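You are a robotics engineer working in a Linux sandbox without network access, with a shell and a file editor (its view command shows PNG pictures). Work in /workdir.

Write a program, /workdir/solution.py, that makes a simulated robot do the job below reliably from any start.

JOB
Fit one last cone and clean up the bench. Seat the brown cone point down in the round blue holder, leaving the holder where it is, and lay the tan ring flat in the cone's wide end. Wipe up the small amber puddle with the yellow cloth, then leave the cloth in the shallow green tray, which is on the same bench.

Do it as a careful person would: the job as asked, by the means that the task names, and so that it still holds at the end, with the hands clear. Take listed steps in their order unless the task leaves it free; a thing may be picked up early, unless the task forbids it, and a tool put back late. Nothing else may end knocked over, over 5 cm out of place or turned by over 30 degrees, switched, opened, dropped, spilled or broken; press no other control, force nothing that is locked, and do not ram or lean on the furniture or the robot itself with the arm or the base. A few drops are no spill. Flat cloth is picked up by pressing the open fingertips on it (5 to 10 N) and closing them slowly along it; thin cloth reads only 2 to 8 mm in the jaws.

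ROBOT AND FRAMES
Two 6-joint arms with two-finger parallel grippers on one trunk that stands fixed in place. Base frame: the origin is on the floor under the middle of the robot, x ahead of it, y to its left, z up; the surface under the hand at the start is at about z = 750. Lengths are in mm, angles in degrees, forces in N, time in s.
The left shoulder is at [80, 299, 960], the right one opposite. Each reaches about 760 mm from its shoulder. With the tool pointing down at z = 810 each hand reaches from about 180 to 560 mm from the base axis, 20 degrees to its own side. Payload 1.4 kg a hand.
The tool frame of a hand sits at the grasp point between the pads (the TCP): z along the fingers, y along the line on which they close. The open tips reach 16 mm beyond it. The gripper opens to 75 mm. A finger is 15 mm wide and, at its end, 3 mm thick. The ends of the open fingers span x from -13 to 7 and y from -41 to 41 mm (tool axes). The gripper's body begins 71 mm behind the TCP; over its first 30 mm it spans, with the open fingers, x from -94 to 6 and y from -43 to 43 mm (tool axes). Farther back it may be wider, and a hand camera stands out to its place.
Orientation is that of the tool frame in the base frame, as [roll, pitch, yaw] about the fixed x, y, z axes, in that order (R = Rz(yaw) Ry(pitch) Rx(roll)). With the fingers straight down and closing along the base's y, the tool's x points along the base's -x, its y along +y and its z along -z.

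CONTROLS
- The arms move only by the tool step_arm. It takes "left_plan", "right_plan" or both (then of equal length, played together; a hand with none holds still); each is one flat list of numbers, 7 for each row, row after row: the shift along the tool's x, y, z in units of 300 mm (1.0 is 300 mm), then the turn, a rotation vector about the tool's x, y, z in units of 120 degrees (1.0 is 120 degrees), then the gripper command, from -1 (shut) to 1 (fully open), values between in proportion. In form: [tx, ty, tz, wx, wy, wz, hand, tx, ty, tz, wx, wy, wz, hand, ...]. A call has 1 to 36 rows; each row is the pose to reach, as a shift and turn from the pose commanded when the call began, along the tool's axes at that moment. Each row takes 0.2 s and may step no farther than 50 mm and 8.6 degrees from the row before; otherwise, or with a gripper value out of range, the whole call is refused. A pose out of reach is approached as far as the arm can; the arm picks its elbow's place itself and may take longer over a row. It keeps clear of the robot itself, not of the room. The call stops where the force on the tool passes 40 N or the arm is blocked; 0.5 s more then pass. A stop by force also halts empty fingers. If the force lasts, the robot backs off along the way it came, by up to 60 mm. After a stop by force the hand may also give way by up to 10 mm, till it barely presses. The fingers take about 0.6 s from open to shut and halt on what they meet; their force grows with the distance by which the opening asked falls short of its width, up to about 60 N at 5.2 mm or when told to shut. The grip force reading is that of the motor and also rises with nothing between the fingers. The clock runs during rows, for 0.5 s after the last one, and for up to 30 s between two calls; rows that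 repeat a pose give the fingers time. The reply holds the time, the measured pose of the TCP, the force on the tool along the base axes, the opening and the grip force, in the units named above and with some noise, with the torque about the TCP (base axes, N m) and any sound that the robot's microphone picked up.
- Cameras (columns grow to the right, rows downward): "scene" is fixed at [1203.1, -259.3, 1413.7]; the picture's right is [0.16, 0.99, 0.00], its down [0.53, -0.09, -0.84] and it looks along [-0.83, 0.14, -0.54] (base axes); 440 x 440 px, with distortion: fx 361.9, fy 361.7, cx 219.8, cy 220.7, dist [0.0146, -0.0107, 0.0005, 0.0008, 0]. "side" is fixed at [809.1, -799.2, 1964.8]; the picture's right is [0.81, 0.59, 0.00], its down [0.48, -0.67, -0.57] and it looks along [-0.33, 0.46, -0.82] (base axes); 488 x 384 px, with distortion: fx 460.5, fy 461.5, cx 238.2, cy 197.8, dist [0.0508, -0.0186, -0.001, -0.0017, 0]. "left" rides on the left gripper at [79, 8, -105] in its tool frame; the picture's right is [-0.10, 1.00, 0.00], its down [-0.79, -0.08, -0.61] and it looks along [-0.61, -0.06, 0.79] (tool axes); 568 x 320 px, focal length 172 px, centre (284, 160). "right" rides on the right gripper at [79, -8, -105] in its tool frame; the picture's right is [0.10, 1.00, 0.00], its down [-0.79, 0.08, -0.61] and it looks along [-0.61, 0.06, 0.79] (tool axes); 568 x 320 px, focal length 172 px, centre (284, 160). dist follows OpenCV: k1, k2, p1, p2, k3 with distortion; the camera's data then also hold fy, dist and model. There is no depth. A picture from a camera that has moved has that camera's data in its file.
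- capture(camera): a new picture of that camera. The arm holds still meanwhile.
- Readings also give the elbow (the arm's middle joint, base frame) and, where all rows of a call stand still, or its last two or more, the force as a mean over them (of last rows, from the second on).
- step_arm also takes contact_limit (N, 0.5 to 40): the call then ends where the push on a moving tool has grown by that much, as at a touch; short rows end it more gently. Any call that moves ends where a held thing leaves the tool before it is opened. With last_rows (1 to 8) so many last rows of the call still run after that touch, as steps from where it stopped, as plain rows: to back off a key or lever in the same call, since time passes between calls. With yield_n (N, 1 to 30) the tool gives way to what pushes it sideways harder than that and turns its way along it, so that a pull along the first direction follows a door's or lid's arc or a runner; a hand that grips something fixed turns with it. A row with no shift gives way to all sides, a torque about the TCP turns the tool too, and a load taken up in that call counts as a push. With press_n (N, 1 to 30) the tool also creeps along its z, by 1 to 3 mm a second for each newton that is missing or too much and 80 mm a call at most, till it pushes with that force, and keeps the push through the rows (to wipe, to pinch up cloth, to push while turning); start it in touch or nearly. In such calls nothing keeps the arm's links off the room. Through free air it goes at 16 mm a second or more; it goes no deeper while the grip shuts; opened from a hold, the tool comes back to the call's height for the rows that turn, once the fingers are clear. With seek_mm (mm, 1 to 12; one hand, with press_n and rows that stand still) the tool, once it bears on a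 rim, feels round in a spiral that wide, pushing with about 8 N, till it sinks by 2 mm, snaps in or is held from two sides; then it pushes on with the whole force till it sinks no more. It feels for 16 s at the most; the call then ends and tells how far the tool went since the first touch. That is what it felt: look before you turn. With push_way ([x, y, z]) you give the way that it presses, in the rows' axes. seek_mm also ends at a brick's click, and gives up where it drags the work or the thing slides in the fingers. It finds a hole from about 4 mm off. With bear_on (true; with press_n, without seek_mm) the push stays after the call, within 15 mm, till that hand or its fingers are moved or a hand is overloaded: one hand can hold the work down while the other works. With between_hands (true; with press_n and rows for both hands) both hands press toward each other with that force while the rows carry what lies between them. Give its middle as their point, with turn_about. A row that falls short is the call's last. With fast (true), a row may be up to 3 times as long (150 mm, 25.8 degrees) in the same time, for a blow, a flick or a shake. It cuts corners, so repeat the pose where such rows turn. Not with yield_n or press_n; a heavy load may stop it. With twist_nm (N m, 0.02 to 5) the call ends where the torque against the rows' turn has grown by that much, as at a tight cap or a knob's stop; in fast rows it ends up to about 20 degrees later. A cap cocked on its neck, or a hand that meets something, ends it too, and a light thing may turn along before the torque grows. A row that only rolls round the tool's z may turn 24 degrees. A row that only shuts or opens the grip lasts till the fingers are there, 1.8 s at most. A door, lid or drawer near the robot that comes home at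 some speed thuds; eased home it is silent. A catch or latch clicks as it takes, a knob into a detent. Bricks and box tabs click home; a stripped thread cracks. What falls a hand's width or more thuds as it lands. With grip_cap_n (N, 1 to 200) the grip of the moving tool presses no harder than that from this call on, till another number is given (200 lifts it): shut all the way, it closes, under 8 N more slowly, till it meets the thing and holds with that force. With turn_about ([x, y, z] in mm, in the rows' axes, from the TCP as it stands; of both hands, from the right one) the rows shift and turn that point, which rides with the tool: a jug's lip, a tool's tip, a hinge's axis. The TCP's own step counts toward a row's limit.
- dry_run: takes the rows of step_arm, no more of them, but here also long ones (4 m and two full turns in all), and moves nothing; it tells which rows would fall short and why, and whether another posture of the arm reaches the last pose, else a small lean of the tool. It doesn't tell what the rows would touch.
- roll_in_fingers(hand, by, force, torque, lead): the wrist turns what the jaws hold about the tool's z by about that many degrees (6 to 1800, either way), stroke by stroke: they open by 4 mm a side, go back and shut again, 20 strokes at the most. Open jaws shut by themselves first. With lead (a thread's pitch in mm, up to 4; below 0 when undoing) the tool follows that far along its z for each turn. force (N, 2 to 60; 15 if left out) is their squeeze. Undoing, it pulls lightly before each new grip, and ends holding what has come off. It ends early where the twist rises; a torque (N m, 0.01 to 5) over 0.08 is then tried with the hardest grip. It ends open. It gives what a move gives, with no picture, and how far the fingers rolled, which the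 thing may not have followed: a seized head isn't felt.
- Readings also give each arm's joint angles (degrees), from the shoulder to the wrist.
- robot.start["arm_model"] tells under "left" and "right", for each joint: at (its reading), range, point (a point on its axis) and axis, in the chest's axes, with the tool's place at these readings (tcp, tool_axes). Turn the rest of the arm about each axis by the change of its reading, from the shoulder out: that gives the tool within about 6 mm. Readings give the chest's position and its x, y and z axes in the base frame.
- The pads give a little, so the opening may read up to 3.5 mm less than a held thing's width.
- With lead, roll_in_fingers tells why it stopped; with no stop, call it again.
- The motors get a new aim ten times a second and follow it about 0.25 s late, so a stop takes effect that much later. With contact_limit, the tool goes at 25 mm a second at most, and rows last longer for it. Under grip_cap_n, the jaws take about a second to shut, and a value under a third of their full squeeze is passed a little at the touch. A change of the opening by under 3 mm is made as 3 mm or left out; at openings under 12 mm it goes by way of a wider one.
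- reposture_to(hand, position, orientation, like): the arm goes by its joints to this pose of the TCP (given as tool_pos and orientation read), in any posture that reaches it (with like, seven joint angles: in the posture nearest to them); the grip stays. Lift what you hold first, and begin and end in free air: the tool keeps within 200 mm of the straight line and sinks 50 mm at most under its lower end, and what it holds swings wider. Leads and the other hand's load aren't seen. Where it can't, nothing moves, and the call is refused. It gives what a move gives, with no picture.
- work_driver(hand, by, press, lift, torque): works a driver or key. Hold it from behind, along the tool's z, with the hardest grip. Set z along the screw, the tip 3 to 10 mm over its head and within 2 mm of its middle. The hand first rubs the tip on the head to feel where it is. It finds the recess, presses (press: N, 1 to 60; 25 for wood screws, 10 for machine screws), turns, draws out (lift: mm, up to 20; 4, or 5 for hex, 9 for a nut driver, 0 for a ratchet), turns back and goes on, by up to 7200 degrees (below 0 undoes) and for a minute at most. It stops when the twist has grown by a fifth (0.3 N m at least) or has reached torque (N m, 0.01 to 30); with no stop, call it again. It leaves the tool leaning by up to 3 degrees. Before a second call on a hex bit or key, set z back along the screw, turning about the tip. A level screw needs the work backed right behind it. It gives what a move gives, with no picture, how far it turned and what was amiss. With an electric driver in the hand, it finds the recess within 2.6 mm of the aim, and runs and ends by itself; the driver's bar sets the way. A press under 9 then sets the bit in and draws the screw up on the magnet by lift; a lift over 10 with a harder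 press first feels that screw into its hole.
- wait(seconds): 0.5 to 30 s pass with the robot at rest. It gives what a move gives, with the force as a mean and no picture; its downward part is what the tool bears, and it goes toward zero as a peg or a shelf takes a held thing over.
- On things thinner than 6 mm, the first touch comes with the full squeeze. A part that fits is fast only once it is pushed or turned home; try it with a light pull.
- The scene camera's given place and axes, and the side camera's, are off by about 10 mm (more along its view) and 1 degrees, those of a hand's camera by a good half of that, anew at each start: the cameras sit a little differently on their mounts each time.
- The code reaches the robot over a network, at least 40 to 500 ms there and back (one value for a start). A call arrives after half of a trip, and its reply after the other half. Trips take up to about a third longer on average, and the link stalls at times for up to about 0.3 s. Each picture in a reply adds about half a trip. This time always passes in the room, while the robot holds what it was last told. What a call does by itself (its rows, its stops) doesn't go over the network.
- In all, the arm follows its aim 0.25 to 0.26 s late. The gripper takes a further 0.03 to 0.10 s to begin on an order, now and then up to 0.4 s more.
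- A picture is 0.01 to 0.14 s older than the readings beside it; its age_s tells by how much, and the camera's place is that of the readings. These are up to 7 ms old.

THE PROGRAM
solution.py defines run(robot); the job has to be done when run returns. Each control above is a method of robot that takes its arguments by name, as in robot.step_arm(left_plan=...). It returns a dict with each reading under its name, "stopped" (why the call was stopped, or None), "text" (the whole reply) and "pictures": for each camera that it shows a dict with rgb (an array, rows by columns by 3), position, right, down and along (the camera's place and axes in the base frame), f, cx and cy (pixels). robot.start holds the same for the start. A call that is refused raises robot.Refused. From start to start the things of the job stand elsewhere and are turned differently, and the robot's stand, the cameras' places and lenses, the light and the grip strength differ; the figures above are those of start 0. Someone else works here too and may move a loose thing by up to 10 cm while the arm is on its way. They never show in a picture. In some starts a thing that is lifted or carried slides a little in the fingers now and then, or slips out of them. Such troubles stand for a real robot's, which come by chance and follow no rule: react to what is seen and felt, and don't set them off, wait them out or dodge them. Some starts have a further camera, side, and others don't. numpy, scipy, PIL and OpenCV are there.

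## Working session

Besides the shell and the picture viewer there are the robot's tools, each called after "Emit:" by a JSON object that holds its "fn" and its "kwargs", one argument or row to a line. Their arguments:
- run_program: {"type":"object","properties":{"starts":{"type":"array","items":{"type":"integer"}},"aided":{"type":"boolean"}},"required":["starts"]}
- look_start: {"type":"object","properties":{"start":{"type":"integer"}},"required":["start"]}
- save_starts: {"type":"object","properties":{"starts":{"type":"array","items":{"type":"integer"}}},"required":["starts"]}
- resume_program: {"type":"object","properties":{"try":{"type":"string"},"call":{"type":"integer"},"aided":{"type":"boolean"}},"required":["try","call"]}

Start 0 reads:
t: 0.0
left_tool_pos: [271.4, 286.5, 990.7]
left_orientation: [179.9, -0.1, 180.0]
left_ft_force: [0.0, 0.1, -0.4]
left_ft_torque: [0.0, 0.02, 0.0]
left_gripper_width: 75.0
left_gripper_force: 0.0
left_joint angles: [3.0, -3.5, 0.0, 105.6, 78.0, 90.1, 3.1]
left_elbow: [64.1, 300.1, 1223.8]
right_tool_pos: [267.3, -43.7, 991.8]
right_orientation: [-179.9, -0.5, -179.8]
right_ft_force: [0.2, -0.1, -0.4]
right_ft_torque: [0.01, -0.01, 0.0]
right_gripper_width: 75.0
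right_gripper_force: 0.1
right_joint angles: [45.5, 19.9, 0.0, 78.5, 82.0, 89.7, 45.2]
right_elbow: [137.0, -221.9, 1207.9]
chest position: [0.0, -0.0, 959.9]
chest axes: [[1.0, -0.0002, 0.0], [0.0002, 1.0, 0.0], [0.0, 0.0, 1.0]]
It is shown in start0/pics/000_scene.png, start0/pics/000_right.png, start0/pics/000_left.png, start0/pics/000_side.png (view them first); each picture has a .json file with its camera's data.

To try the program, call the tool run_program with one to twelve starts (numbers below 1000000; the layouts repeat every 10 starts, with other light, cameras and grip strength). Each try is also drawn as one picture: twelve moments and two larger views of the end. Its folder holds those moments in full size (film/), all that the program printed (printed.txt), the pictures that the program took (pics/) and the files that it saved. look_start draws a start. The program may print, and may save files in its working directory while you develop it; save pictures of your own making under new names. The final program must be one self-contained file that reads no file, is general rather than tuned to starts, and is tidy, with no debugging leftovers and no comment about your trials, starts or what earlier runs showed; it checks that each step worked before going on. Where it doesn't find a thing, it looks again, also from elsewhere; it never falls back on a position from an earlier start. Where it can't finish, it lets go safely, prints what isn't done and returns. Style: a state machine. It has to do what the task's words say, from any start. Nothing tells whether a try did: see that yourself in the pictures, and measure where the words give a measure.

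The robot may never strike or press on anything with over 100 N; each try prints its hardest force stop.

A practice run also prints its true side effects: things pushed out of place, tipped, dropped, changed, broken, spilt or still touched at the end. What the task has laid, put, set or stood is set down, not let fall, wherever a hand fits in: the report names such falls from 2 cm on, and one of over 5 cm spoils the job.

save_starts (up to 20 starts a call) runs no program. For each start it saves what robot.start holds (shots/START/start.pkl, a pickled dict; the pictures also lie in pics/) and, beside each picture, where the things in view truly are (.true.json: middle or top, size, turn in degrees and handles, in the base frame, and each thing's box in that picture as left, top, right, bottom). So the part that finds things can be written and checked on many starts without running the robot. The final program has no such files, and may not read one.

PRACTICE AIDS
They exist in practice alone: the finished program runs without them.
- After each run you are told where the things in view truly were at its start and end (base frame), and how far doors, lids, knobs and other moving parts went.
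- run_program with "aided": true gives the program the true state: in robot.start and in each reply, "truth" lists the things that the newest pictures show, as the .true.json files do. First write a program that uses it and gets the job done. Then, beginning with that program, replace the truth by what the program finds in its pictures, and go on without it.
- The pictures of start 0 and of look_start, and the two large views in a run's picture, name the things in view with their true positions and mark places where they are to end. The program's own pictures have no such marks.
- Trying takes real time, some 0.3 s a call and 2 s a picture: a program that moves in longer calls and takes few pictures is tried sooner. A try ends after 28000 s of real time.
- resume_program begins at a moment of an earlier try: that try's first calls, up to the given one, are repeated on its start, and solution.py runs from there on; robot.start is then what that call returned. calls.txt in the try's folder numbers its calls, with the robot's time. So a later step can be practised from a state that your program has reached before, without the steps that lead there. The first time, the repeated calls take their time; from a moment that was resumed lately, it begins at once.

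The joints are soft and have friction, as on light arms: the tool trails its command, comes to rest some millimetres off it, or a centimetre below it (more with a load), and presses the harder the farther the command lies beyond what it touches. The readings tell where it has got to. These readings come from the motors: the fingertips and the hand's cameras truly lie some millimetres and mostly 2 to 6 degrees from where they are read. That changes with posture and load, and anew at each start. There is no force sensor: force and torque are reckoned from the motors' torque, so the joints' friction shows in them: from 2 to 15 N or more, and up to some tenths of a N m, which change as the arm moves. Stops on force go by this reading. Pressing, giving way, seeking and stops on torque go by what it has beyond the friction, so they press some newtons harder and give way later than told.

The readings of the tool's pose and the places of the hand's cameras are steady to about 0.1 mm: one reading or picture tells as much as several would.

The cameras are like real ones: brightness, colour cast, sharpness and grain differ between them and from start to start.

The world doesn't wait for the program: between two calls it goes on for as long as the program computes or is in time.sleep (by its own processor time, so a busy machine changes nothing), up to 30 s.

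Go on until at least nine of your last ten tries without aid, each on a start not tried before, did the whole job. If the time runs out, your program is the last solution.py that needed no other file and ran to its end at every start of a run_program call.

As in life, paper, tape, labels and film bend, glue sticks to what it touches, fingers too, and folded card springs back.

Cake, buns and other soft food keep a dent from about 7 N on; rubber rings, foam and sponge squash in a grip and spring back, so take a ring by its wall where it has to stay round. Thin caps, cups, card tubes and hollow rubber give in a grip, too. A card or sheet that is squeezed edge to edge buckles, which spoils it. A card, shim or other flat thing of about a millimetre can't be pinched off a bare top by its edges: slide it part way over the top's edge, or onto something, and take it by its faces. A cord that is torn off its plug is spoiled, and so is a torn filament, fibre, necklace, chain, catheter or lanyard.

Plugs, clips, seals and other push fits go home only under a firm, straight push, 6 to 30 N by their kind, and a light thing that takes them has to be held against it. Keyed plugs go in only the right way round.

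```bash
cd /workdir; ls -laR . | head -50; nproc; free -g; python3 -c "import numpy, scipy, cv2, PIL; print(numpy.__version__, scipy.__version__, cv2.__version__, PIL.__version__)"; python3 --version
```

```text
.:
total 16
drwxr-xr-x  4 agent agent 4096 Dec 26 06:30 .
drwxr-xr-x 22 root  root  4096 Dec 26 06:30 ..
drwxr-xr-x  2 agent agent 4096 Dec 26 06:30 pics
drwxr-xr-x  3 agent agent 4096 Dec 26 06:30 start0

./pics:
total 8
drwxr-xr-x 2 agent agent 4096 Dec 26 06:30 .
drwxr-xr-x 4 agent agent 4096 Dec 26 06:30 ..

./start0:
total 12
drwxr-xr-x 3 agent agent 4096 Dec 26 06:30 .
drwxr-xr-x 4 agent agent 4096 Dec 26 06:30 ..
drwxr-xr-x 2 agent agent 4096 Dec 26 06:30 pics

./start0/pics:
total 1040
drwxr-xr-x 2 agent agent   4096 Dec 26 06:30 .
drwxr-xr-x 3 agent agent   4096 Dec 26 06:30 ..
-rw-r--r-- 1 agent agent    196 Jan  1  1970 000_left.json
-rw-r--r-- 1 agent agent 241898 Jan  1  1970 000_left.png
-rw-r--r-- 1 agent agent    197 Jan  1  1970 000_right.json
-rw-r--r-- 1 agent agent 228638 Jan  1  1970 000_right.png
-rw-r--r-- 1 agent agent    274 Jan  1  1970 000_scene.json
-rw-r--r-- 1 agent agent 261291 Jan  1  1970 000_scene.png
-rw-r--r-- 1 agent agent    273 Jan  1  1970 000_side.json
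-rw-r--r-- 1 agent agent 299101 Jan  1  1970 000_side.png
2
               total        used        free      shared  buff/cache   available
Mem:               3           0           3           0           0           3
Swap:              0           0           0
2.3.5 1.16.1 4.12.0 12.3.0
Python 3.13.15
```

View /workdir/start0/pics/000_scene.png

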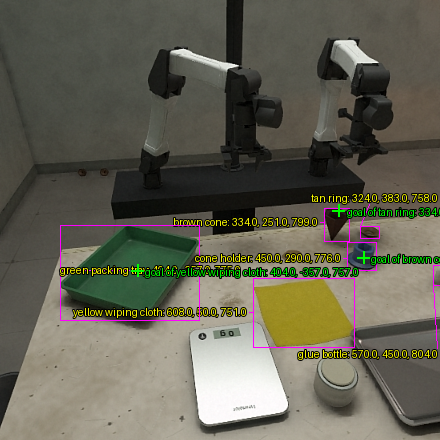

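View /workdir/start0/pics/000_right.png

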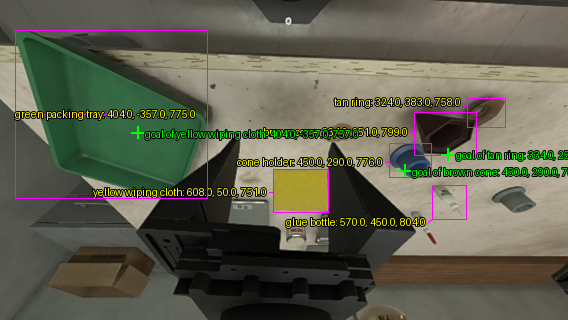

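View /workdir/start0/pics/000_left.png

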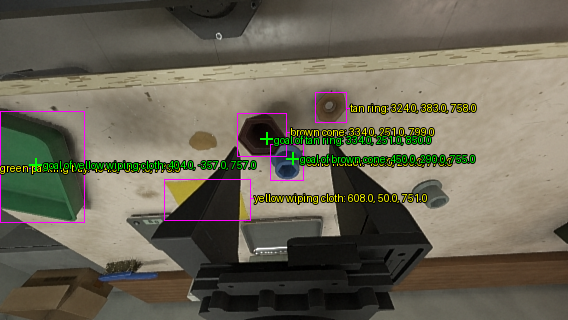

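View /workdir/start0/pics/000_side.png

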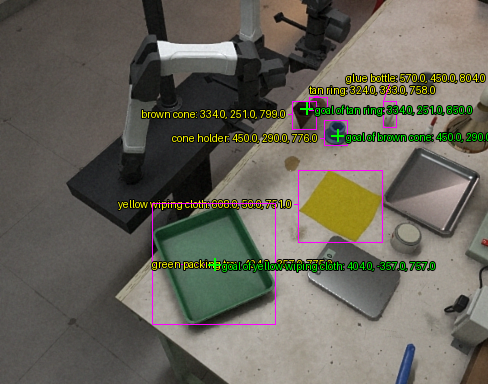

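Emit:
{"fn": "save_starts", "kwargs": {
  "starts": [0,1,2,3,4,5,6,7,8,9,10,11,12,13,14,15,16,17,18,19]
}}

```text
shots/0: start.pkl, pics/000_scene.true.json, pics/000_right.true.json, pics/000_left.true.json, pics/000_side.true.json
shots/1: start.pkl, pics/000_scene.true.json, pics/000_right.true.json, pics/000_left.true.json, pics/000_side.true.json
shots/2: start.pkl, pics/000_scene.true.json, pics/000_right.true.json, pics/000_left.true.json, pics/000_side.true.json
shots/3: start.pkl, pics/000_scene.true.json, pics/000_right.true.json, pics/000_left.true.json, pics/000_side.true.json
shots/4: start.pkl, pics/000_scene.true.json, pics/000_right.true.json, pics/000_left.true.json, pics/000_side.true.json
shots/5: start.pkl, pics/000_scene.true.json, pics/000_right.true.json, pics/000_left.true.json, pics/000_side.true.json
shots/6: start.pkl, pics/000_scene.true.json, pics/000_right.true.json, pics/000_left.true.json, pics/000_side.true.json
shots/7: start.pkl, pics/000_scene.true.json, pics/000_right.true.json, pics/000_left.true.json, pics/000_side.true.json
shots/8: start.pkl, pics/000_scene.true.json, pics/000_right.true.json, pics/000_left.true.json, pics/000_side.true.json
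shots/9: start.pkl, pics/000_scene.true.json, pics/000_right.true.json, pics/000_left.true.json, pics/000_side.true.json
shots/10: start.pkl, pics/000_scene.true.json, pics/000_right.true.json, pics/000_left.true.json, pics/000_side.true.json
shots/11: start.pkl, pics/000_scene.true.json, pics/000_right.true.json, pics/000_left.true.json, pics/000_side.true.json
shots/12: start.pkl, pics/000_scene.true.json, pics/000_right.true.json, pics/000_left.true.json, pics/000_side.true.json
shots/13: start.pkl, pics/000_scene.true.json, pics/000_right.true.json, pics/000_left.true.json, pics/000_side.true.json
shots/14: start.pkl, pics/000_scene.true.json, pics/000_right.true.json, pics/000_left.true.json, pics/000_side.true.json
shots/15: start.pkl, pics/000_scene.true.json, pics/000_right.true.json, pics/000_left.true.json, pics/000_side.true.json
shots/16: start.pkl, pics/000_scene.true.json, pics/000_right.true.json, pics/000_left.true.json, pics/000_side.true.json
shots/17: start.pkl, pics/000_scene.true.json, pics/000_right.true.json, pics/000_left.true.json, pics/000_side.true.json
shots/18: start.pkl, pics/000_scene.true.json, pics/000_right.true.json, pics/000_left.true.json, pics/000_side.true.json
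shots/19: start.pkl, pics/000_scene.true.json, pics/000_right.true.json, pics/000_left.true.json, pics/000_side.true.json
```

```bash
cd /workdir; for f in start0/pics/*.json; do echo $f; cat $f; echo; done
```

```text
start0/pics/000_left.json
{"position": [191.4, 294.4, 1096.7], "right": [0.0948, 0.9954, 0.0017], "down": [0.7874, -0.0761, 0.6117], "along": [0.6091, -0.0566, -0.791], "f": 172.5, "cx": 284.0, "cy": 160.0, "age_s": 0.035}
start0/pics/000_right.json
{"position": [188.8, -52.1, 1097.3], "right": [-0.1041, 0.9946, -0.0012], "down": [0.7915, 0.0835, 0.6055], "along": [0.6022, 0.0621, -0.7959], "f": 172.5, "cx": 284.0, "cy": 160.0, "age_s": 0.044}
start0/pics/000_scene.json
{"position": [1203.1, -259.3, 1413.7], "right": [0.1639, 0.9865, 0.0], "down": [0.5307, -0.0882, -0.843], "along": [-0.8316, 0.1382, -0.5379], "f": 361.9, "cx": 219.8, "cy": 220.7, "fy": 361.7, "dist": [0.0146, -0.0107, 0.0005, 0.0008, 0], "model": "radial", "age_s": 0.035}
start0/pics/000_side.json
{"position": [809.1, -799.2, 1964.8], "right": [0.8099, 0.5866, 0.0], "down": [0.4838, -0.6679, -0.5656], "along": [-0.3318, 0.458, -0.8247], "f": 460.5, "cx": 238.2, "cy": 197.8, "fy": 461.5, "dist": [0.0508, -0.0186, -0.001, -0.0017, 0], "model": "radial", "age_s": 0.05}
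```

```bash
cd /workdir; ls shots/0 shots/0/pics; cat shots/0/pics/000_scene.true.json; echo; cat shots/0/pics/000_left.true.json; echo; python3 -c "
import pickle
s=pickle.load(open('shots/0/start.pkl','rb'))
for k,v in s.items():
    if k=='pictures':
        for c,p in v.items(): print(c,{a:(b if a!='rgb' else b.shape) for a,b in p.items()})
    else: print(k,repr(v))
"
```

```text
shots/0:
pics
start.pkl

shots/0/pics:
000_left.json
000_left.png
000_left.true.json
000_right.json
000_right.png
000_right.true.json
000_scene.json
000_scene.png
000_scene.true.json
000_side.json
000_side.png
000_side.true.json
{"time_s": 0.0, "things": [{"name": "brown cone", "centre": [334.0, 251.0, 799.0], "size": [82.0, 71.0, 99.0], "yaw": -32.0, "tilt": 0, "foot_top_z": [750.0, 849.0], "box": [324, 208, 349, 241]}, {"name": "blue cone holder", "top": [450.0, 290.0, 755.0], "size": [36.0, 36.0], "yaw": -90.0}, {"name": "tan ring", "centre": [324.0, 383.0, 758.0], "size": [67.0, 58.0, 16.0], "yaw": 141.0, "tilt": 0, "foot_top_z": [750.0, 766.0], "box": [360, 226, 379, 238]}, {"name": "yellow wiping cloth", "centre": [608.0, 50.0, 751.0], "corners": [[706.0, -45.0, 751.0], [701.0, 152.0, 752.0], [503.0, 148.0, 751.0], [507.0, -49.0, 751.0]], "top_z": 752.0, "own_corners": [[503.0, 148.0, 751.0], [507.0, -49.0, 751.0], [706.0, -45.0, 751.0], [701.0, 152.0, 752.0]], "lies_open": 1.0, "box": [253, 278, 354, 347]}, {"name": "green packing tray", "centre": [404.0, -357.0, 775.0], "size": [250.0, 300.0, 50.0], "yaw": 60.0, "tilt": 0, "foot_top_z": [750.0, 800.0], "box": [60, 225, 199, 320]}, {"name": "cone holder", "centre": [450.0, 290.0, 776.0], "size": [84.0, 80.0, 52.0], "yaw": -90.0, "tilt": 0, "foot_top_z": [750.0, 802.0], "box": [347, 242, 376, 270]}, {"name": "glue bottle", "centre":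 [570.0, 450.0, 804.0], "size": [34.0, 23.0, 108.0], "yaw": -80.0, "tilt": 0, "foot_top_z": [750.0, 858.0], "box": [433, 265, 441, 285]}]}
{"time_s": 0.0, "things": [{"name": "brown cone", "centre": [334.0, 251.0, 799.0], "size": [82.0, 71.0, 99.0], "yaw": -32.0, "tilt": 0, "foot_top_z": [750.0, 849.0], "box": [237, 113, 286, 156]}, {"name": "blue cone holder", "top": [450.0, 290.0, 755.0], "size": [36.0, 36.0], "yaw": -90.0}, {"name": "tan ring", "centre": [324.0, 383.0, 758.0], "size": [67.0, 58.0, 16.0], "yaw": 141.0, "tilt": 0, "foot_top_z": [750.0, 766.0], "box": [315, 92, 346, 122]}, {"name": "yellow wiping cloth", "centre": [608.0, 50.0, 751.0], "corners": [[706.0, -45.0, 751.0], [701.0, 152.0, 752.0], [503.0, 148.0, 751.0], [507.0, -49.0, 751.0]], "top_z": 752.0, "own_corners": [[503.0, 148.0, 751.0], [507.0, -49.0, 751.0], [706.0, -45.0, 751.0], [701.0, 152.0, 752.0]], "lies_open": 1.0, "box": [164, 179, 250, 220]}, {"name": "green packing tray", "centre": [404.0, -357.0, 775.0], "size": [250.0, 300.0, 50.0], "yaw": 60.0, "tilt": 0, "foot_top_z": [750.0, 800.0], "box": [0, 111, 84, 222]}, {"name": "cone holder", "centre": [450.0, 290.0, 776.0], "size": [84.0, 80.0, 52.0], "yaw": -90.0, "tilt": 0, "foot_top_z": [750.0, 802.0], "box": [270, 144, 303, 180]}, {"name": "glue bottle", "centre": [570.0, 450.0, 804.0], "size": [34.0, 23.0, 108.0], "yaw": -80.0, "tilt": 0, "foot_top_z": [750.0, 858.0]}]}
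stopped None
text 't: 0.0\nleft_tool_pos: [271.4, 286.5, 990.7]\nleft_orientation: [179.9, -0.1, 180.0]\nleft_ft_force: [0.0, 0.1, -0.4]\nleft_ft_torque: [0.0, 0.02, 0.0]\nleft_gripper_width: 75.0\nleft_gripper_force: 0.0\nleft_joint angles: [3.0, -3.5, 0.0, 105.6, 78.0, 90.1, 3.1]\nleft_elbow: [64.1, 300.1, 1223.8]\nright_tool_pos: [267.3, -43.7, 991.8]\nright_orientation: [-179.9, -0.5, -179.8]\nright_ft_force: [0.2, -0.1, -0.4]\nright_ft_torque: [0.01, -0.01, 0.0]\nright_gripper_width: 75.0\nright_gripper_force: 0.1\nright_joint angles: [45.5, 19.9, 0.0, 78.5, 82.0, 89.7, 45.2]\nright_elbow: [137.0, -221.9, 1207.9]\nchest position: [0.0, -0.0, 959.9]\nchest axes: [[1.0, -0.0002, 0.0], [0.0002, 1.0, 0.0], [0.0, 0.0, 1.0]]'
t 0.0
left_tool_pos [271.4, 286.5, 990.7]
left_orientation [179.9, -0.1, 180.0]
left_ft_force [0.0, 0.1, -0.4]
left_ft_torque [0.0, 0.02, 0.0]
left_gripper_width 75.0
left_gripper_force 0.0
left_joint angles [3.0, -3.5, 0.0, 105.6, 78.0, 90.1, 3.1]
left_elbow [64.1, 300.1, 1223.8]
right_tool_pos [267.3, -43.7, 991.8]
right_orientation [-179.9, -0.5, -179.8]
right_ft_force [0.2, -0.1, -0.4]
right_ft_torque [0.01, -0.01, 0.0]
right_gripper_width 75.0
right_gripper_force 0.1
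right_joint angles [45.5, 19.9, 0.0, 78.5, 82.0, 89.7, 45.2]
right_elbow [137.0, -221.9, 1207.9]
chest position [0.0, -0.0, 959.9]
chest axes [[1.0, -0.0002, 0.0], [0.0002, 1.0, 0.0], [0.0, 0.0, 1.0]]
scene {'position': array([1203.1, -259.3, 1413.7]), 'right': array([0.1639, 0.9865, 0.    ]), 'down': array([ 0.5307, -0.0882, -0.843 ]), 'along': array([-0.8316,  0.1382, -0.5379]), 'f': 361.9, 'cx': 219.8, 'cy': 220.7, 'fy': 361.7, 'dist': array([ 0.0146, -0.0107,  0.0005,  0.0008,  0.    ]), 'model': 'radial', 'age_s': 0.035, 'rgb': (440, 440, 3)}
right {'position': array([ 188.8,  -52.1, 1097.3]), 'right': array([-0.1041,  0.9946, -0.0012]), 'down': array([0.7915, 0.0835, 0.6055]), 'along': array([ 0.6022,  0.0621, -0.7959]), 'f': 172.5, 'cx': 284.0, 'cy': 160.0, 'age_s': 0.044, 'rgb': (320, 568, 3)}
left {'position': array([ 191.4,  294.4, 1096.7]), 'right': array([0.0948, 0.9954, 0.0017]), 'down': array([ 0.7874, -0.0761,  0.6117]), 'along': array([ 0.6091, -0.0566, -0.791 ]), 'f': 172.5, 'cx': 284.0, 'cy': 160.0, 'age_s': 0.035, 'rgb': (320, 568, 3)}
side {'position': array([ 809.1, -799.2, 1964.8]), 'right': array([0.8099, 0.5866, 0.    ]), 'down': array([ 0.4838, -0.6679, -0.5656]), 'along': array([-0.3318,  0.458 , -0.8247]), 'f': 460.5, 'cx': 238.2, 'cy': 197.8, 'fy': 461.5, 'dist': array([ 0.0508, -0.0186, -0.001 , -0.0017,  0.    ]), 'model': 'radial', 'age_s': 0.05, 'rgb': (384, 488, 3)}
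arm_model {'left': {'at': [3.04, -3.52, 0.0, 105.59, 77.99, 90.06, 3.05], 'range': [[-148.0, 173.0], [-88.0, 118.0], [0.0, 0.0], [2.0, 175.0], [-88.0, 88.0], [2.0, 178.0], [-118.0, 118.0]], 'point': [[60.0, 300.0, -40.9], [80.0, 298.9, 0.0], [80.0, 298.9, 0.0], [63.8, 299.8, 263.5], [315.6, 286.4, 270.9], [354.9, 284.4, 196.9], [315.5, 286.5, 161.6]], 'axis': [[0.0, 0.0, -1.0], [0.053, 0.9986, 0.0], [0.0, 0.0, 0.0], [0.053, 0.9986, 0.0], [0.053, 0.9986, 0.0], [0.9986, -0.053, -0.0012], [0.0011, -0.0011, 1.0]], 'slides': [False, False, False, False, False, False, False], 'tcp': [271.3, 286.6, 30.7], 'tool_axes': [[-1.0, -0.0003, 0.0011], [-0.0003, 1.0, 0.0011], [-0.0011, 0.0011, -1.0]]}, 'right': {'at': [45.48, 19.9, 0.0, 78.52, 82.05, 89.73, 45.24], 'range': [[-148.0, 173.0], [-88.0, 118.0], [0.0, 0.0], [2.0, 175.0], [-88.0, 88.0], [2.0, 178.0], [-118.0, 118.0]], 'point': [[60.0, -300.0, -40.9], [74.0, -285.7, 0.0], [74.0, -285.7, 0.0], [137.0, -221.7, 248.2], [313.1, -42.6, 271.7], [340.4, -14.9, 197.4], [312.4, -43.1, 162.4]], 'axis': [[0.0, 0.0, 1.0], [-0.713, 0.7012, 0.0], [0.0, 0.0, 0.0], [-0.713, 0.7012, 0.0], [-0.713, 0.7012, 0.0], [-0.7012, -0.7129, 0.0082], [-0.0092, -0.0025, -1.0]], 'slides': [False, False, False, False, False, False, False], 'tcp': [267.2, -43.6, 31.8], 'tool_axes': [[-1.0, -0.004, 0.0092], [-0.0041, 1.0, -0.0025], [-0.0092, -0.0025, -1.0]]}}
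```

```bash
cd /workdir; mkdir -p tools view; cat > tools/truth.py <<'E'
import json,glob,pickle,sys
def truth(s):
    d={}
    for f in glob.glob(f'/workdir/shots/{s}/pics/*.true.json'):
        for t in json.load(open(f))['things']:
            d.setdefault(t['name'],t)
    return d
if __name__=='__main__':
  for s in range(20):
    d=truth(s); st=pickle.load(open(f'/workdir/shots/{s}/start.pkl','rb'))
    print('---',s,list(st['pictures']),st['left_tool_pos'],st['right_tool_pos'],st['chest position'], st['pictures']['scene']['position'], st['pictures']['scene']['rgb'].shape, st['pictures']['left']['rgb'].shape, st['pictures']['left']['f'])
    for n,t in sorted(d.items()):
        print('  ',n,t.get('centre',t.get('top')),t.get('size'),t.get('yaw'),t.get('tilt'),t.get('foot_top_z'),t.get('corners',''))
E
python3 tools/truth.py
```

```text
--- 0 ['scene', 'right', 'left', 'side'] [271.4, 286.5, 990.7] [267.3, -43.7, 991.8] [0.0, -0.0, 959.9] [1203.1 -259.3 1413.7] (440, 440, 3) (320, 568, 3) 172.5
   blue cone holder [450.0, 290.0, 755.0] [36.0, 36.0] -90.0 None None 
   brown cone [334.0, 251.0, 799.0] [82.0, 71.0, 99.0] -32.0 0 [750.0, 849.0] 
   cone holder [450.0, 290.0, 776.0] [84.0, 80.0, 52.0] -90.0 0 [750.0, 802.0] 
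   glue bottle [570.0, 450.0, 804.0] [34.0, 23.0, 108.0] -80.0 0 [750.0, 858.0] 
   green packing tray [404.0, -357.0, 775.0] [250.0, 300.0, 50.0] 60.0 0 [750.0, 800.0] 
   tan ring [324.0, 383.0, 758.0] [67.0, 58.0, 16.0] 141.0 0 [750.0, 766.0] 
   yellow wiping cloth [608.0, 50.0, 751.0] None None None None [[706.0, -45.0, 751.0], [701.0, 152.0, 752.0], [503.0, 148.0, 751.0], [507.0, -49.0, 751.0]]
--- 1 ['scene', 'right', 'left', 'side'] [312.3, 241.2, 991.8] [268.1, -53.9, 991.5] [0.1, -0.1, 960.0] [1138.8 -640.2 1658.5] (440, 440, 3) (320, 568, 3) 172.5
   blue cone holder [500.0, 240.0, 755.0] [36.0, 36.0] -90.0 None None 
   brown cone [351.0, 191.0, 799.0] [82.0, 71.0, 99.0] 154.0 0 [750.0, 849.0] 
   cone holder [500.0, 240.0, 776.0] [84.0, 80.0, 52.0] -90.0 0 [750.0, 802.0] 
   glue bottle [620.0, 400.0, 804.0] [34.0, 23.0, 108.0] -80.0 0 [750.0, 858.0] 
   green packing tray [413.0, -237.0, 775.0] [250.0, 300.0, 50.0] 0.0 0 [750.0, 800.0] 
   tan ring [448.0, 342.0, 758.0] [67.0, 58.0, 16.0] -174.0 0 [750.0, 766.0] 
   yellow wiping cloth [658.0, 0.0, 751.0] None None None None [[756.0, -95.0, 751.0], [751.0, 102.0, 752.0], [553.0, 98.0, 751.0], [557.0, -99.0, 751.0]]
--- 2 ['scene', 'right', 'left', 'side'] [310.3, 245.3, 990.7] [269.9, -29.4, 992.3] [-0.1, 0.1, 960.0] [1104.7 -246.2 1458. ] (440, 440, 3) (320, 568, 3) 172.5
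   blue cone holder [450.0, 290.0, 755.0] [36.0, 36.0] -90.0 None None 
   brown cone [354.0, 215.0, 799.0] [82.0, 71.0, 99.0] 0.0 0 [750.0, 849.0] 
   cone holder [450.0, 290.0, 776.0] [84.0, 80.0, 52.0] -90.0 0 [750.0, 802.0] 
   glue bottle [570.0, 450.0, 804.0] [34.0, 23.0, 108.0] -80.0 0 [750.0, 858.0] 
   green packing tray [406.0, -289.0, 775.0] [250.0, 300.0, 50.0] 99.0 0 [750.0, 800.0] 
   tan ring [354.0, 403.0, 758.0] [67.0, 58.0, 16.0] 1.0 0 [750.0, 766.0] 
   yellow wiping cloth [608.0, 50.0, 751.0] None None None None [[706.0, -45.0, 751.0], [701.0, 152.0, 752.0], [503.0, 148.0, 751.0], [507.0, -49.0, 751.0]]
--- 3 ['scene', 'right', 'left', 'side'] [292.3, 267.2, 991.2] [274.2, 6.5, 991.5] [0.0, 0.1, 959.9] [ 942.8   14.3 1672.4] (440, 440, 3) (320, 568, 3) 172.5
   bench scale tare button [614.0, -205.0, 769.0] None None None None 
   blue cone holder [400.0, 290.0, 755.0] [36.0, 36.0] -90.0 None None 
   brown cone [260.0, 190.0, 799.0] [82.0, 71.0, 99.0] -90.0 0 [750.0, 849.0] 
   cone holder [400.0, 290.0, 776.0] [84.0, 80.0, 52.0] -90.0 0 [750.0, 802.0] 
   glue bottle [520.0, 450.0, 804.0] [34.0, 23.0, 108.0] -80.0 0 [750.0, 858.0] 
   glue bottle cap [660.0, 455.0, 845.0] [15.0, 15.0, 34.0] -100.0 0 [828.0, 862.0] 
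   green packing tray [372.0, -301.0, 775.0] [250.0, 300.0, 50.0] 29.0 0 [750.0, 800.0] 
   tan ring [300.0, 379.0, 758.0] [67.0, 58.0, 16.0] 39.0 0 [750.0, 766.0] 
   yellow wiping cloth [558.0, 50.0, 751.0] None None None None [[656.0, -45.0, 751.0], [651.0, 152.0, 752.0], [453.0, 148.0, 751.0], [457.0, -49.0, 751.0]]
--- 4 ['scene', 'right', 'left', 'side'] [306.4, 126.7, 991.1] [260.0, -82.9, 1025.7] [-0.0, -0.3, 960.0] [ 845.5 -321.9 1679.4] (440, 440, 3) (320, 568, 3) 172.5
   blue cone holder [450.0, 190.0, 755.0] [36.0, 36.0] -90.0 None None 
   brown cone [329.0, 122.0, 799.0] [82.0, 71.0, 99.0] 6.0 0 [750.0, 849.0] 
   cone holder [450.0, 190.0, 776.0] [84.0, 80.0, 52.0] -90.0 0 [750.0, 802.0] 
   glue bottle [570.0, 350.0, 804.0] [34.0, 23.0, 108.0] -80.0 0 [750.0, 858.0] 
   green packing tray [385.0, -405.0, 775.0] [250.0, 300.0, 50.0] 84.0 0 [750.0, 800.0] 
   tan ring [335.0, 227.0, 758.0] [67.0, 58.0, 16.0] -113.0 0 [750.0, 766.0] 
   yellow wiping cloth [608.0, -50.0, 751.0] None None None None [[706.0, -145.0, 751.0], [701.0, 52.0, 752.0], [503.0, 48.0, 751.0], [507.0, -149.0, 751.0]]
--- 5 ['scene', 'right', 'left', 'side'] [287.5, 168.6, 991.0] [267.2, -53.5, 991.5] [0.0, 0.1, 959.9] [1128.1 -190.  1540.3] (440, 440, 3) (320, 568, 3) 172.5
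   blue cone holder [500.0, 190.0, 755.0] [36.0, 36.0] -90.0 None None 
   brown cone [379.0, 177.0, 799.0] [82.0, 71.0, 99.0] -106.0 0 [750.0, 849.0] 
   cone holder [500.0, 190.0, 776.0] [84.0, 80.0, 52.0] -90.0 0 [750.0, 802.0] 
   glue bottle [620.0, 350.0, 804.0] [34.0, 23.0, 108.0] -80.0 0 [750.0, 858.0] 
   green packing tray [468.0, -343.0, 775.0] [250.0, 300.0, 50.0] 11.0 0 [750.0, 800.0] 
   tan ring [430.0, 336.0, 758.0] [67.0, 58.0, 16.0] -58.0 0 [750.0, 766.0] 
   yellow wiping cloth [658.0, -50.0, 751.0] None None None None [[756.0, -145.0, 751.0], [751.0, 52.0, 752.0], [553.0, 48.0, 751.0], [557.0, -149.0, 751.0]]
--- 6 ['scene', 'right', 'left', 'side'] [332.0, 215.9, 991.8] [251.7, -106.3, 1028.3] [-0.0, -0.1, 959.9] [ 757.  -727.2 1517.3] (440, 440, 3) (320, 568, 3) 172.5
   blue cone holder [450.0, 190.0, 755.0] [36.0, 36.0] -90.0 None None 
   brown cone [334.0, 109.0, 799.0] [82.0, 71.0, 99.0] -73.0 0 [750.0, 849.0] 
   cone holder [450.0, 190.0, 776.0] [84.0, 80.0, 52.0] -90.0 0 [750.0, 802.0] 
   glue bottle [570.0, 350.0, 804.0] [34.0, 23.0, 108.0] -80.0 0 [750.0, 858.0] 
   glue bottle cap [710.0, 355.0, 845.0] [15.0, 15.0, 34.0] -100.0 0 [828.0, 862.0] 
   green packing tray [383.0, -397.0, 775.0] [250.0, 300.0, 50.0] 6.0 0 [750.0, 800.0] 
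   tan ring [392.0, 303.0, 758.0] [67.0, 58.0, 16.0] 39.0 0 [750.0, 766.0] 
   yellow wiping cloth [608.0, -50.0, 751.0] None None None None [[706.0, -145.0, 751.0], [701.0, 52.0, 752.0], [503.0, 48.0, 751.0], [507.0, -149.0, 751.0]]
--- 7 ['scene', 'right', 'left', 'side'] [296.7, 155.0, 1028.0] [312.0, -118.6, 992.0] [-0.1, 0.1, 960.2] [ 791.6 -516.9 1662.6] (440, 440, 3) (320, 568, 3) 172.5
   blue cone holder [450.0, 190.0, 755.0] [36.0, 36.0] -90.0 None None 
   brown cone [331.0, 116.0, 799.0] [82.0, 71.0, 99.0] -161.0 0 [750.0, 849.0] 
   cone holder [450.0, 190.0, 776.0] [84.0, 80.0, 52.0] -90.0 0 [750.0, 802.0] 
   glue bottle [570.0, 350.0, 804.0] [34.0, 23.0, 108.0] -80.0 0 [750.0, 858.0] 
   green packing tray [389.0, -353.0, 775.0] [250.0, 300.0, 50.0] 36.0 0 [750.0, 800.0] 
   tan ring [355.0, 244.0, 758.0] [67.0, 58.0, 16.0] 157.0 0 [750.0, 766.0] 
   yellow wiping cloth [608.0, -50.0, 751.0] None None None None [[706.0, -145.0, 751.0], [701.0, 52.0, 752.0], [503.0, 48.0, 751.0], [507.0, -149.0, 751.0]]
--- 8 ['scene', 'right', 'left', 'side'] [305.6, 249.7, 991.1] [270.0, -34.7, 1014.5] [0.0, -0.1, 960.0] [1171.9 -219.5 1464.1] (440, 440, 3) (320, 568, 3) 172.5
   blue cone holder [500.0, 290.0, 755.0] [36.0, 36.0] -90.0 None None 
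   brown cone [360.0, 190.0, 799.0] [82.0, 71.0, 99.0] -90.0 0 [750.0, 849.0] 
   cone holder [500.0, 290.0, 776.0] [84.0, 80.0, 52.0] -90.0 0 [750.0, 802.0] 
   glue bottle [620.0, 450.0, 804.0] [34.0, 23.0, 108.0] -80.0 0 [750.0, 858.0] 
   green packing tray [433.0, -268.0, 775.0] [250.0, 300.0, 50.0] 120.0 0 [750.0, 800.0] 
   tan ring [413.0, 417.0, 758.0] [67.0, 58.0, 16.0] 49.0 0 [750.0, 766.0] 
   yellow wiping cloth [658.0, 50.0, 751.0] None None None None [[756.0, -45.0, 751.0], [751.0, 152.0, 752.0], [553.0, 148.0, 751.0], [557.0, -49.0, 751.0]]
--- 9 ['scene', 'right', 'left', 'side'] [267.8, 197.4, 1034.3] [269.2, -42.0, 991.8] [0.1, 0.0, 960.0] [ 774.2 -783.9 1439.3] (440, 440, 3) (320, 568, 3) 172.5
   blue cone holder [450.0, 290.0, 755.0] [36.0, 36.0] -90.0 None None 
   brown cone [340.0, 226.0, 799.0] [82.0, 71.0, 99.0] -119.0 0 [750.0, 849.0] 
   cone holder [450.0, 290.0, 776.0] [84.0, 80.0, 52.0] -90.0 0 [750.0, 802.0] 
   green packing tray [445.0, -311.0, 775.0] [250.0, 300.0, 50.0] -151.0 0 [750.0, 800.0] 
   tan ring [328.0, 368.0, 758.0] [67.0, 58.0, 16.0] 137.0 0 [750.0, 766.0] 
   yellow wiping cloth [608.0, 50.0, 751.0] None None None None [[706.0, -45.0, 751.0], [701.0, 152.0, 752.0], [503.0, 148.0, 751.0], [507.0, -49.0, 751.0]]
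--- 10 ['scene', 'right', 'left', 'side'] [311.8, 289.8, 1015.1] [269.5, -25.6, 990.9] [0.2, 0.1, 960.0] [1185.1 -131.4 1478.8] (440, 440, 3) (320, 568, 3) 172.5
   blue cone holder [450.0, 290.0, 755.0] [36.0, 36.0] -90.0 None None 
   brown cone [334.0, 251.0, 799.0] [82.0, 71.0, 99.0] -32.0 0 [750.0, 849.0] 
   cone holder [450.0, 290.0, 776.0] [84.0, 80.0, 52.0] -90.0 0 [750.0, 802.0] 
   glue bottle [570.0, 450.0, 804.0] [34.0, 23.0, 108.0] -80.0 0 [750.0, 858.0] 
   green packing tray [404.0, -357.0, 775.0] [250.0, 300.0, 50.0] 60.0 0 [750.0, 800.0] 
   tan ring [324.0, 383.0, 758.0] [67.0, 58.0, 16.0] 141.0 0 [750.0, 766.0] 
   yellow wiping cloth [608.0, 50.0, 751.0] None None None None [[706.0, -45.0, 751.0], [701.0, 152.0, 752.0], [503.0, 148.0, 751.0], [507.0, -49.0, 751.0]]
--- 11 ['scene', 'right', 'left', 'side'] [293.0, 265.0, 990.8] [268.5, -51.1, 991.5] [0.0, 0.0, 960.0] [1293.6 -334.4 1683.1] (440, 440, 3) (320, 568, 3) 172.5
   blue cone holder [500.0, 240.0, 755.0] [36.0, 36.0] -90.0 None None 
   brown cone [351.0, 191.0, 799.0] [82.0, 71.0, 99.0] 154.0 0 [750.0, 849.0] 
   cone holder [500.0, 240.0, 776.0] [84.0, 80.0, 52.0] -90.0 0 [750.0, 802.0] 
   glue bottle [620.0, 400.0, 804.0] [34.0, 23.0, 108.0] -80.0 0 [750.0, 858.0] 
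   green packing tray [413.0, -237.0, 775.0] [250.0, 300.0, 50.0] 0.0 0 [750.0, 800.0] 
   tan ring [448.0, 342.0, 758.0] [67.0, 58.0, 16.0] -174.0 0 [750.0, 766.0] 
   yellow wiping cloth [658.0, 0.0, 751.0] None None None None [[756.0, -95.0, 751.0], [751.0, 102.0, 752.0], [553.0, 98.0, 751.0], [557.0, -99.0, 751.0]]
--- 12 ['scene', 'right', 'left', 'side'] [290.6, 268.8, 990.5] [268.2, -44.6, 992.3] [0.0, -0.1, 959.9] [ 890.2 -258.4 1671.6] (440, 440, 3) (320, 568, 3) 172.5
   blue cone holder [450.0, 290.0, 755.0] [36.0, 36.0] -90.0 None None 
   brown cone [354.0, 215.0, 799.0] [82.0, 71.0, 99.0] 0.0 0 [750.0, 849.0] 
   cone holder [450.0, 290.0, 776.0] [84.0, 80.0, 52.0] -90.0 0 [750.0, 802.0] 
   glue bottle [570.0, 450.0, 804.0] [34.0, 23.0, 108.0] -80.0 0 [750.0, 858.0] 
   green packing tray [406.0, -289.0, 775.0] [250.0, 300.0, 50.0] 99.0 0 [750.0, 800.0] 
   tan ring [354.0, 403.0, 758.0] [67.0, 58.0, 16.0] 1.0 0 [750.0, 766.0] 
   yellow wiping cloth [608.0, 50.0, 751.0] None None None None [[706.0, -45.0, 751.0], [701.0, 152.0, 752.0], [503.0, 148.0, 751.0], [507.0, -49.0, 751.0]]
--- 13 ['scene', 'right', 'left', 'side'] [269.9, 286.7, 990.5] [272.5, -2.3, 992.1] [0.1, 0.1, 959.8] [ 877.1  -18.7 1727.4] (440, 440, 3) (320, 568, 3) 172.5
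   bench scale tare button [614.0, -205.0, 769.0] None None None None 
   blue cone holder [400.0, 290.0, 755.0] [36.0, 36.0] -90.0 None None 
   brown cone [260.0, 190.0, 799.0] [82.0, 71.0, 99.0] -90.0 0 [750.0, 849.0] 
   cone holder [400.0, 290.0, 776.0] [84.0, 80.0, 52.0] -90.0 0 [750.0, 802.0] 
   glue bottle [520.0, 450.0, 804.0] [34.0, 23.0, 108.0] -80.0 0 [750.0, 858.0] 
   glue bottle cap [660.0, 455.0, 845.0] [15.0, 15.0, 34.0] -100.0 0 [828.0, 862.0] 
   green packing tray [372.0, -301.0, 775.0] [250.0, 300.0, 50.0] 29.0 0 [750.0, 800.0] 
   tan ring [300.0, 379.0, 758.0] [67.0, 58.0, 16.0] 39.0 0 [750.0, 766.0] 
   yellow wiping cloth [558.0, 50.0, 751.0] None None None None [[656.0, -45.0, 751.0], [651.0, 152.0, 752.0], [453.0, 148.0, 751.0], [457.0, -49.0, 751.0]]
--- 14 ['scene', 'right', 'left', 'side'] [329.8, 213.0, 991.6] [303.1, -136.8, 991.5] [0.2, 0.1, 959.9] [ 930.8 -245.2 1629.9] (440, 440, 3) (320, 568, 3) 172.5
   blue cone holder [450.0, 190.0, 755.0] [36.0, 36.0] -90.0 None None 
   brown cone [329.0, 122.0, 799.0] [82.0, 71.0, 99.0] 6.0 0 [750.0, 849.0] 
   cone holder [450.0, 190.0, 776.0] [84.0, 80.0, 52.0] -90.0 0 [750.0, 802.0] 
   glue bottle [570.0, 350.0, 804.0] [34.0, 23.0, 108.0] -80.0 0 [750.0, 858.0] 
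   glue bottle cap [710.0, 355.0, 845.0] [15.0, 15.0, 34.0] -100.0 0 [828.0, 862.0] 
   green packing tray [385.0, -405.0, 775.0] [250.0, 300.0, 50.0] 84.0 0 [750.0, 800.0] 
   tan ring [335.0, 227.0, 758.0] [67.0, 58.0, 16.0] -113.0 0 [750.0, 766.0] 
   yellow wiping cloth [608.0, -50.0, 751.0] None None None None [[706.0, -145.0, 751.0], [701.0, 52.0, 752.0], [503.0, 48.0, 751.0], [507.0, -149.0, 751.0]]
--- 15 ['scene', 'right', 'left', 'side'] [296.9, 154.7, 991.4] [267.4, -53.3, 991.5] [-0.0, 0.0, 960.1] [1142.5 -316.2 1480.6] (440, 440, 3) (320, 568, 3) 172.5
   blue cone holder [500.0, 190.0, 755.0] [36.0, 36.0] -90.0 None None 
   brown cone [379.0, 177.0, 799.0] [82.0, 71.0, 99.0] -106.0 0 [750.0, 849.0] 
   cone holder [500.0, 190.0, 776.0] [84.0, 80.0, 52.0] -90.0 0 [750.0, 802.0] 
   glue bottle [620.0, 350.0, 804.0] [34.0, 23.0, 108.0] -80.0 0 [750.0, 858.0] 
   green packing tray [468.0, -343.0, 775.0] [250.0, 300.0, 50.0] 11.0 0 [750.0, 800.0] 
   tan ring [430.0, 336.0, 758.0] [67.0, 58.0, 16.0] -58.0 0 [750.0, 766.0] 
   yellow wiping cloth [658.0, -50.0, 751.0] None None None None [[756.0, -145.0, 751.0], [751.0, 52.0, 752.0], [553.0, 48.0, 751.0], [557.0, -149.0, 751.0]]
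--- 16 ['scene', 'right', 'left', 'side'] [300.7, 142.4, 1028.6] [267.5, -66.7, 994.9] [-0.1, -0.1, 960.0] [ 899.3  424.6 1486.6] (440, 440, 3) (320, 568, 3) 172.5
   blue cone holder [450.0, 190.0, 755.0] [36.0, 36.0] -90.0 None None 
   brown cone [334.0, 109.0, 799.0] [82.0, 71.0, 99.0] -73.0 0 [750.0, 849.0] 
   cone holder [450.0, 190.0, 776.0] [84.0, 80.0, 52.0] -90.0 0 [750.0, 802.0] 
   glue bottle [570.0, 350.0, 804.0] [34.0, 23.0, 108.0] -80.0 0 [750.0, 858.0] 
   green packing tray [383.0, -397.0, 775.0] [250.0, 300.0, 50.0] 6.0 0 [750.0, 800.0] 
   tan ring [392.0, 303.0, 758.0] [67.0, 58.0, 16.0] 39.0 0 [750.0, 766.0] 
   yellow wiping cloth [608.0, -50.0, 751.0] None None None None [[706.0, -145.0, 751.0], [701.0, 52.0, 752.0], [503.0, 48.0, 751.0], [507.0, -149.0, 751.0]]
--- 17 ['scene', 'right', 'left', 'side'] [305.6, 135.2, 991.4] [314.2, -116.5, 991.8] [0.1, 0.1, 959.9] [ 867.5 -420.8 1656.4] (440, 440, 3) (320, 568, 3) 172.5
   bench scale tare button [664.0, -305.0, 769.0] None None None None 
   blue cone holder [450.0, 190.0, 755.0] [36.0, 36.0] -90.0 None None 
   brown cone [331.0, 116.0, 799.0] [82.0, 71.0, 99.0] -161.0 0 [750.0, 849.0] 
   cone holder [450.0, 190.0, 776.0] [84.0, 80.0, 52.0] -90.0 0 [750.0, 802.0] 
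   glue bottle [570.0, 350.0, 804.0] [34.0, 23.0, 108.0] -80.0 0 [750.0, 858.0] 
   green packing tray [389.0, -353.0, 775.0] [250.0, 300.0, 50.0] 36.0 0 [750.0, 800.0] 
   tan ring [355.0, 244.0, 758.0] [67.0, 58.0, 16.0] 157.0 0 [750.0, 766.0] 
   yellow wiping cloth [608.0, -50.0, 751.0] None None None None [[706.0, -145.0, 751.0], [701.0, 52.0, 752.0], [503.0, 48.0, 751.0], [507.0, -149.0, 751.0]]
--- 18 ['scene', 'right', 'left', 'side'] [317.4, 236.4, 1017.3] [268.6, -53.5, 1012.7] [0.1, 0.0, 959.9] [1102.8 -243.9 1545.5] (440, 440, 3) (320, 568, 3) 172.5
   blue cone holder [500.0, 290.0, 755.0] [36.0, 36.0] -90.0 None None 
   brown cone [360.0, 190.0, 799.0] [82.0, 71.0, 99.0] -90.0 0 [750.0, 849.0] 
   cone holder [500.0, 290.0, 776.0] [84.0, 80.0, 52.0] -90.0 0 [750.0, 802.0] 
   glue bottle [620.0, 450.0, 804.0] [34.0, 23.0, 108.0] -80.0 0 [750.0, 858.0] 
   green packing tray [433.0, -268.0, 775.0] [250.0, 300.0, 50.0] 120.0 0 [750.0, 800.0] 
   tan ring [413.0, 417.0, 758.0] [67.0, 58.0, 16.0] 49.0 0 [750.0, 766.0] 
   yellow wiping cloth [658.0, 50.0, 751.0] None None None None [[756.0, -45.0, 751.0], [751.0, 152.0, 752.0], [553.0, 148.0, 751.0], [557.0, -49.0, 751.0]]
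--- 19 ['scene', 'right', 'left', 'side'] [269.1, 287.5, 990.9] [270.6, -33.0, 991.8] [-0.1, -0.1, 960.0] [1067.7   -3.2 1622.6] (440, 440, 3) (320, 568, 3) 172.5
   blue cone holder [450.0, 290.0, 755.0] [36.0, 36.0] -90.0 None None 
   brown cone [340.0, 226.0, 799.0] [82.0, 71.0, 99.0] -119.0 0 [750.0, 849.0] 
   cone holder [450.0, 290.0, 776.0] [84.0, 80.0, 52.0] -90.0 0 [750.0, 802.0] 
   glue bottle [570.0, 450.0, 804.0] [34.0, 23.0, 108.0] -80.0 0 [750.0, 858.0] 
   green packing tray [445.0, -311.0, 775.0] [250.0, 300.0, 50.0] -151.0 0 [750.0, 800.0] 
   tan ring [328.0, 368.0, 758.0] [67.0, 58.0, 16.0] 137.0 0 [750.0, 766.0] 
   yellow wiping cloth [608.0, 50.0, 751.0] None None None None [[706.0, -45.0, 751.0], [701.0, 152.0, 752.0], [503.0, 148.0, 751.0], [507.0, -49.0, 751.0]]
```

```bash
cd /workdir; cat > tools/mont.py <<'E'
import sys,cv2,numpy as np
def mont(files,out,cols,scale=1.0,labels=None):
    ims=[cv2.imread(f) if isinstance(f,str) else f for f in files]
    ims=[cv2.resize(i,None,fx=scale,fy=scale,interpolation=cv2.INTER_CUBIC) for i in ims]
    h=max(i.shape[0] for i in ims); w=max(i.shape[1] for i in ims)
    rows=(len(ims)+cols-1)//cols
    M=np.zeros((rows*h,cols*w,3),np.uint8)
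    for k,i in enumerate(ims):
        r,c=divmod(k,cols); M[r*h:r*h+i.shape[0],c*w:c*w+i.shape[1]]=i
        lab=labels[k] if labels else (files[k][-28:] if isinstance(files[k],str) else str(k))
        cv2.putText(M,lab,(c*w+3,r*h+12),0,0.4,(0,255,255),1)
    cv2.imwrite(out,M)
if __name__=='__main__':
    mont(sys.argv[4:],sys.argv[1],int(sys.argv[2]),float(sys.argv[3]))
E
python3 tools/mont.py view/a.png 4 1 shots/{0,1,2,3,4,5,6,7,8,9,10,11}/pics/000_scene.png; python3 tools/mont.py view/b.png 3 1 shots/{0,1,2,3,4,5,6,7,8,9,10,11}/pics/000_left.png
```

```text
(no output)
```

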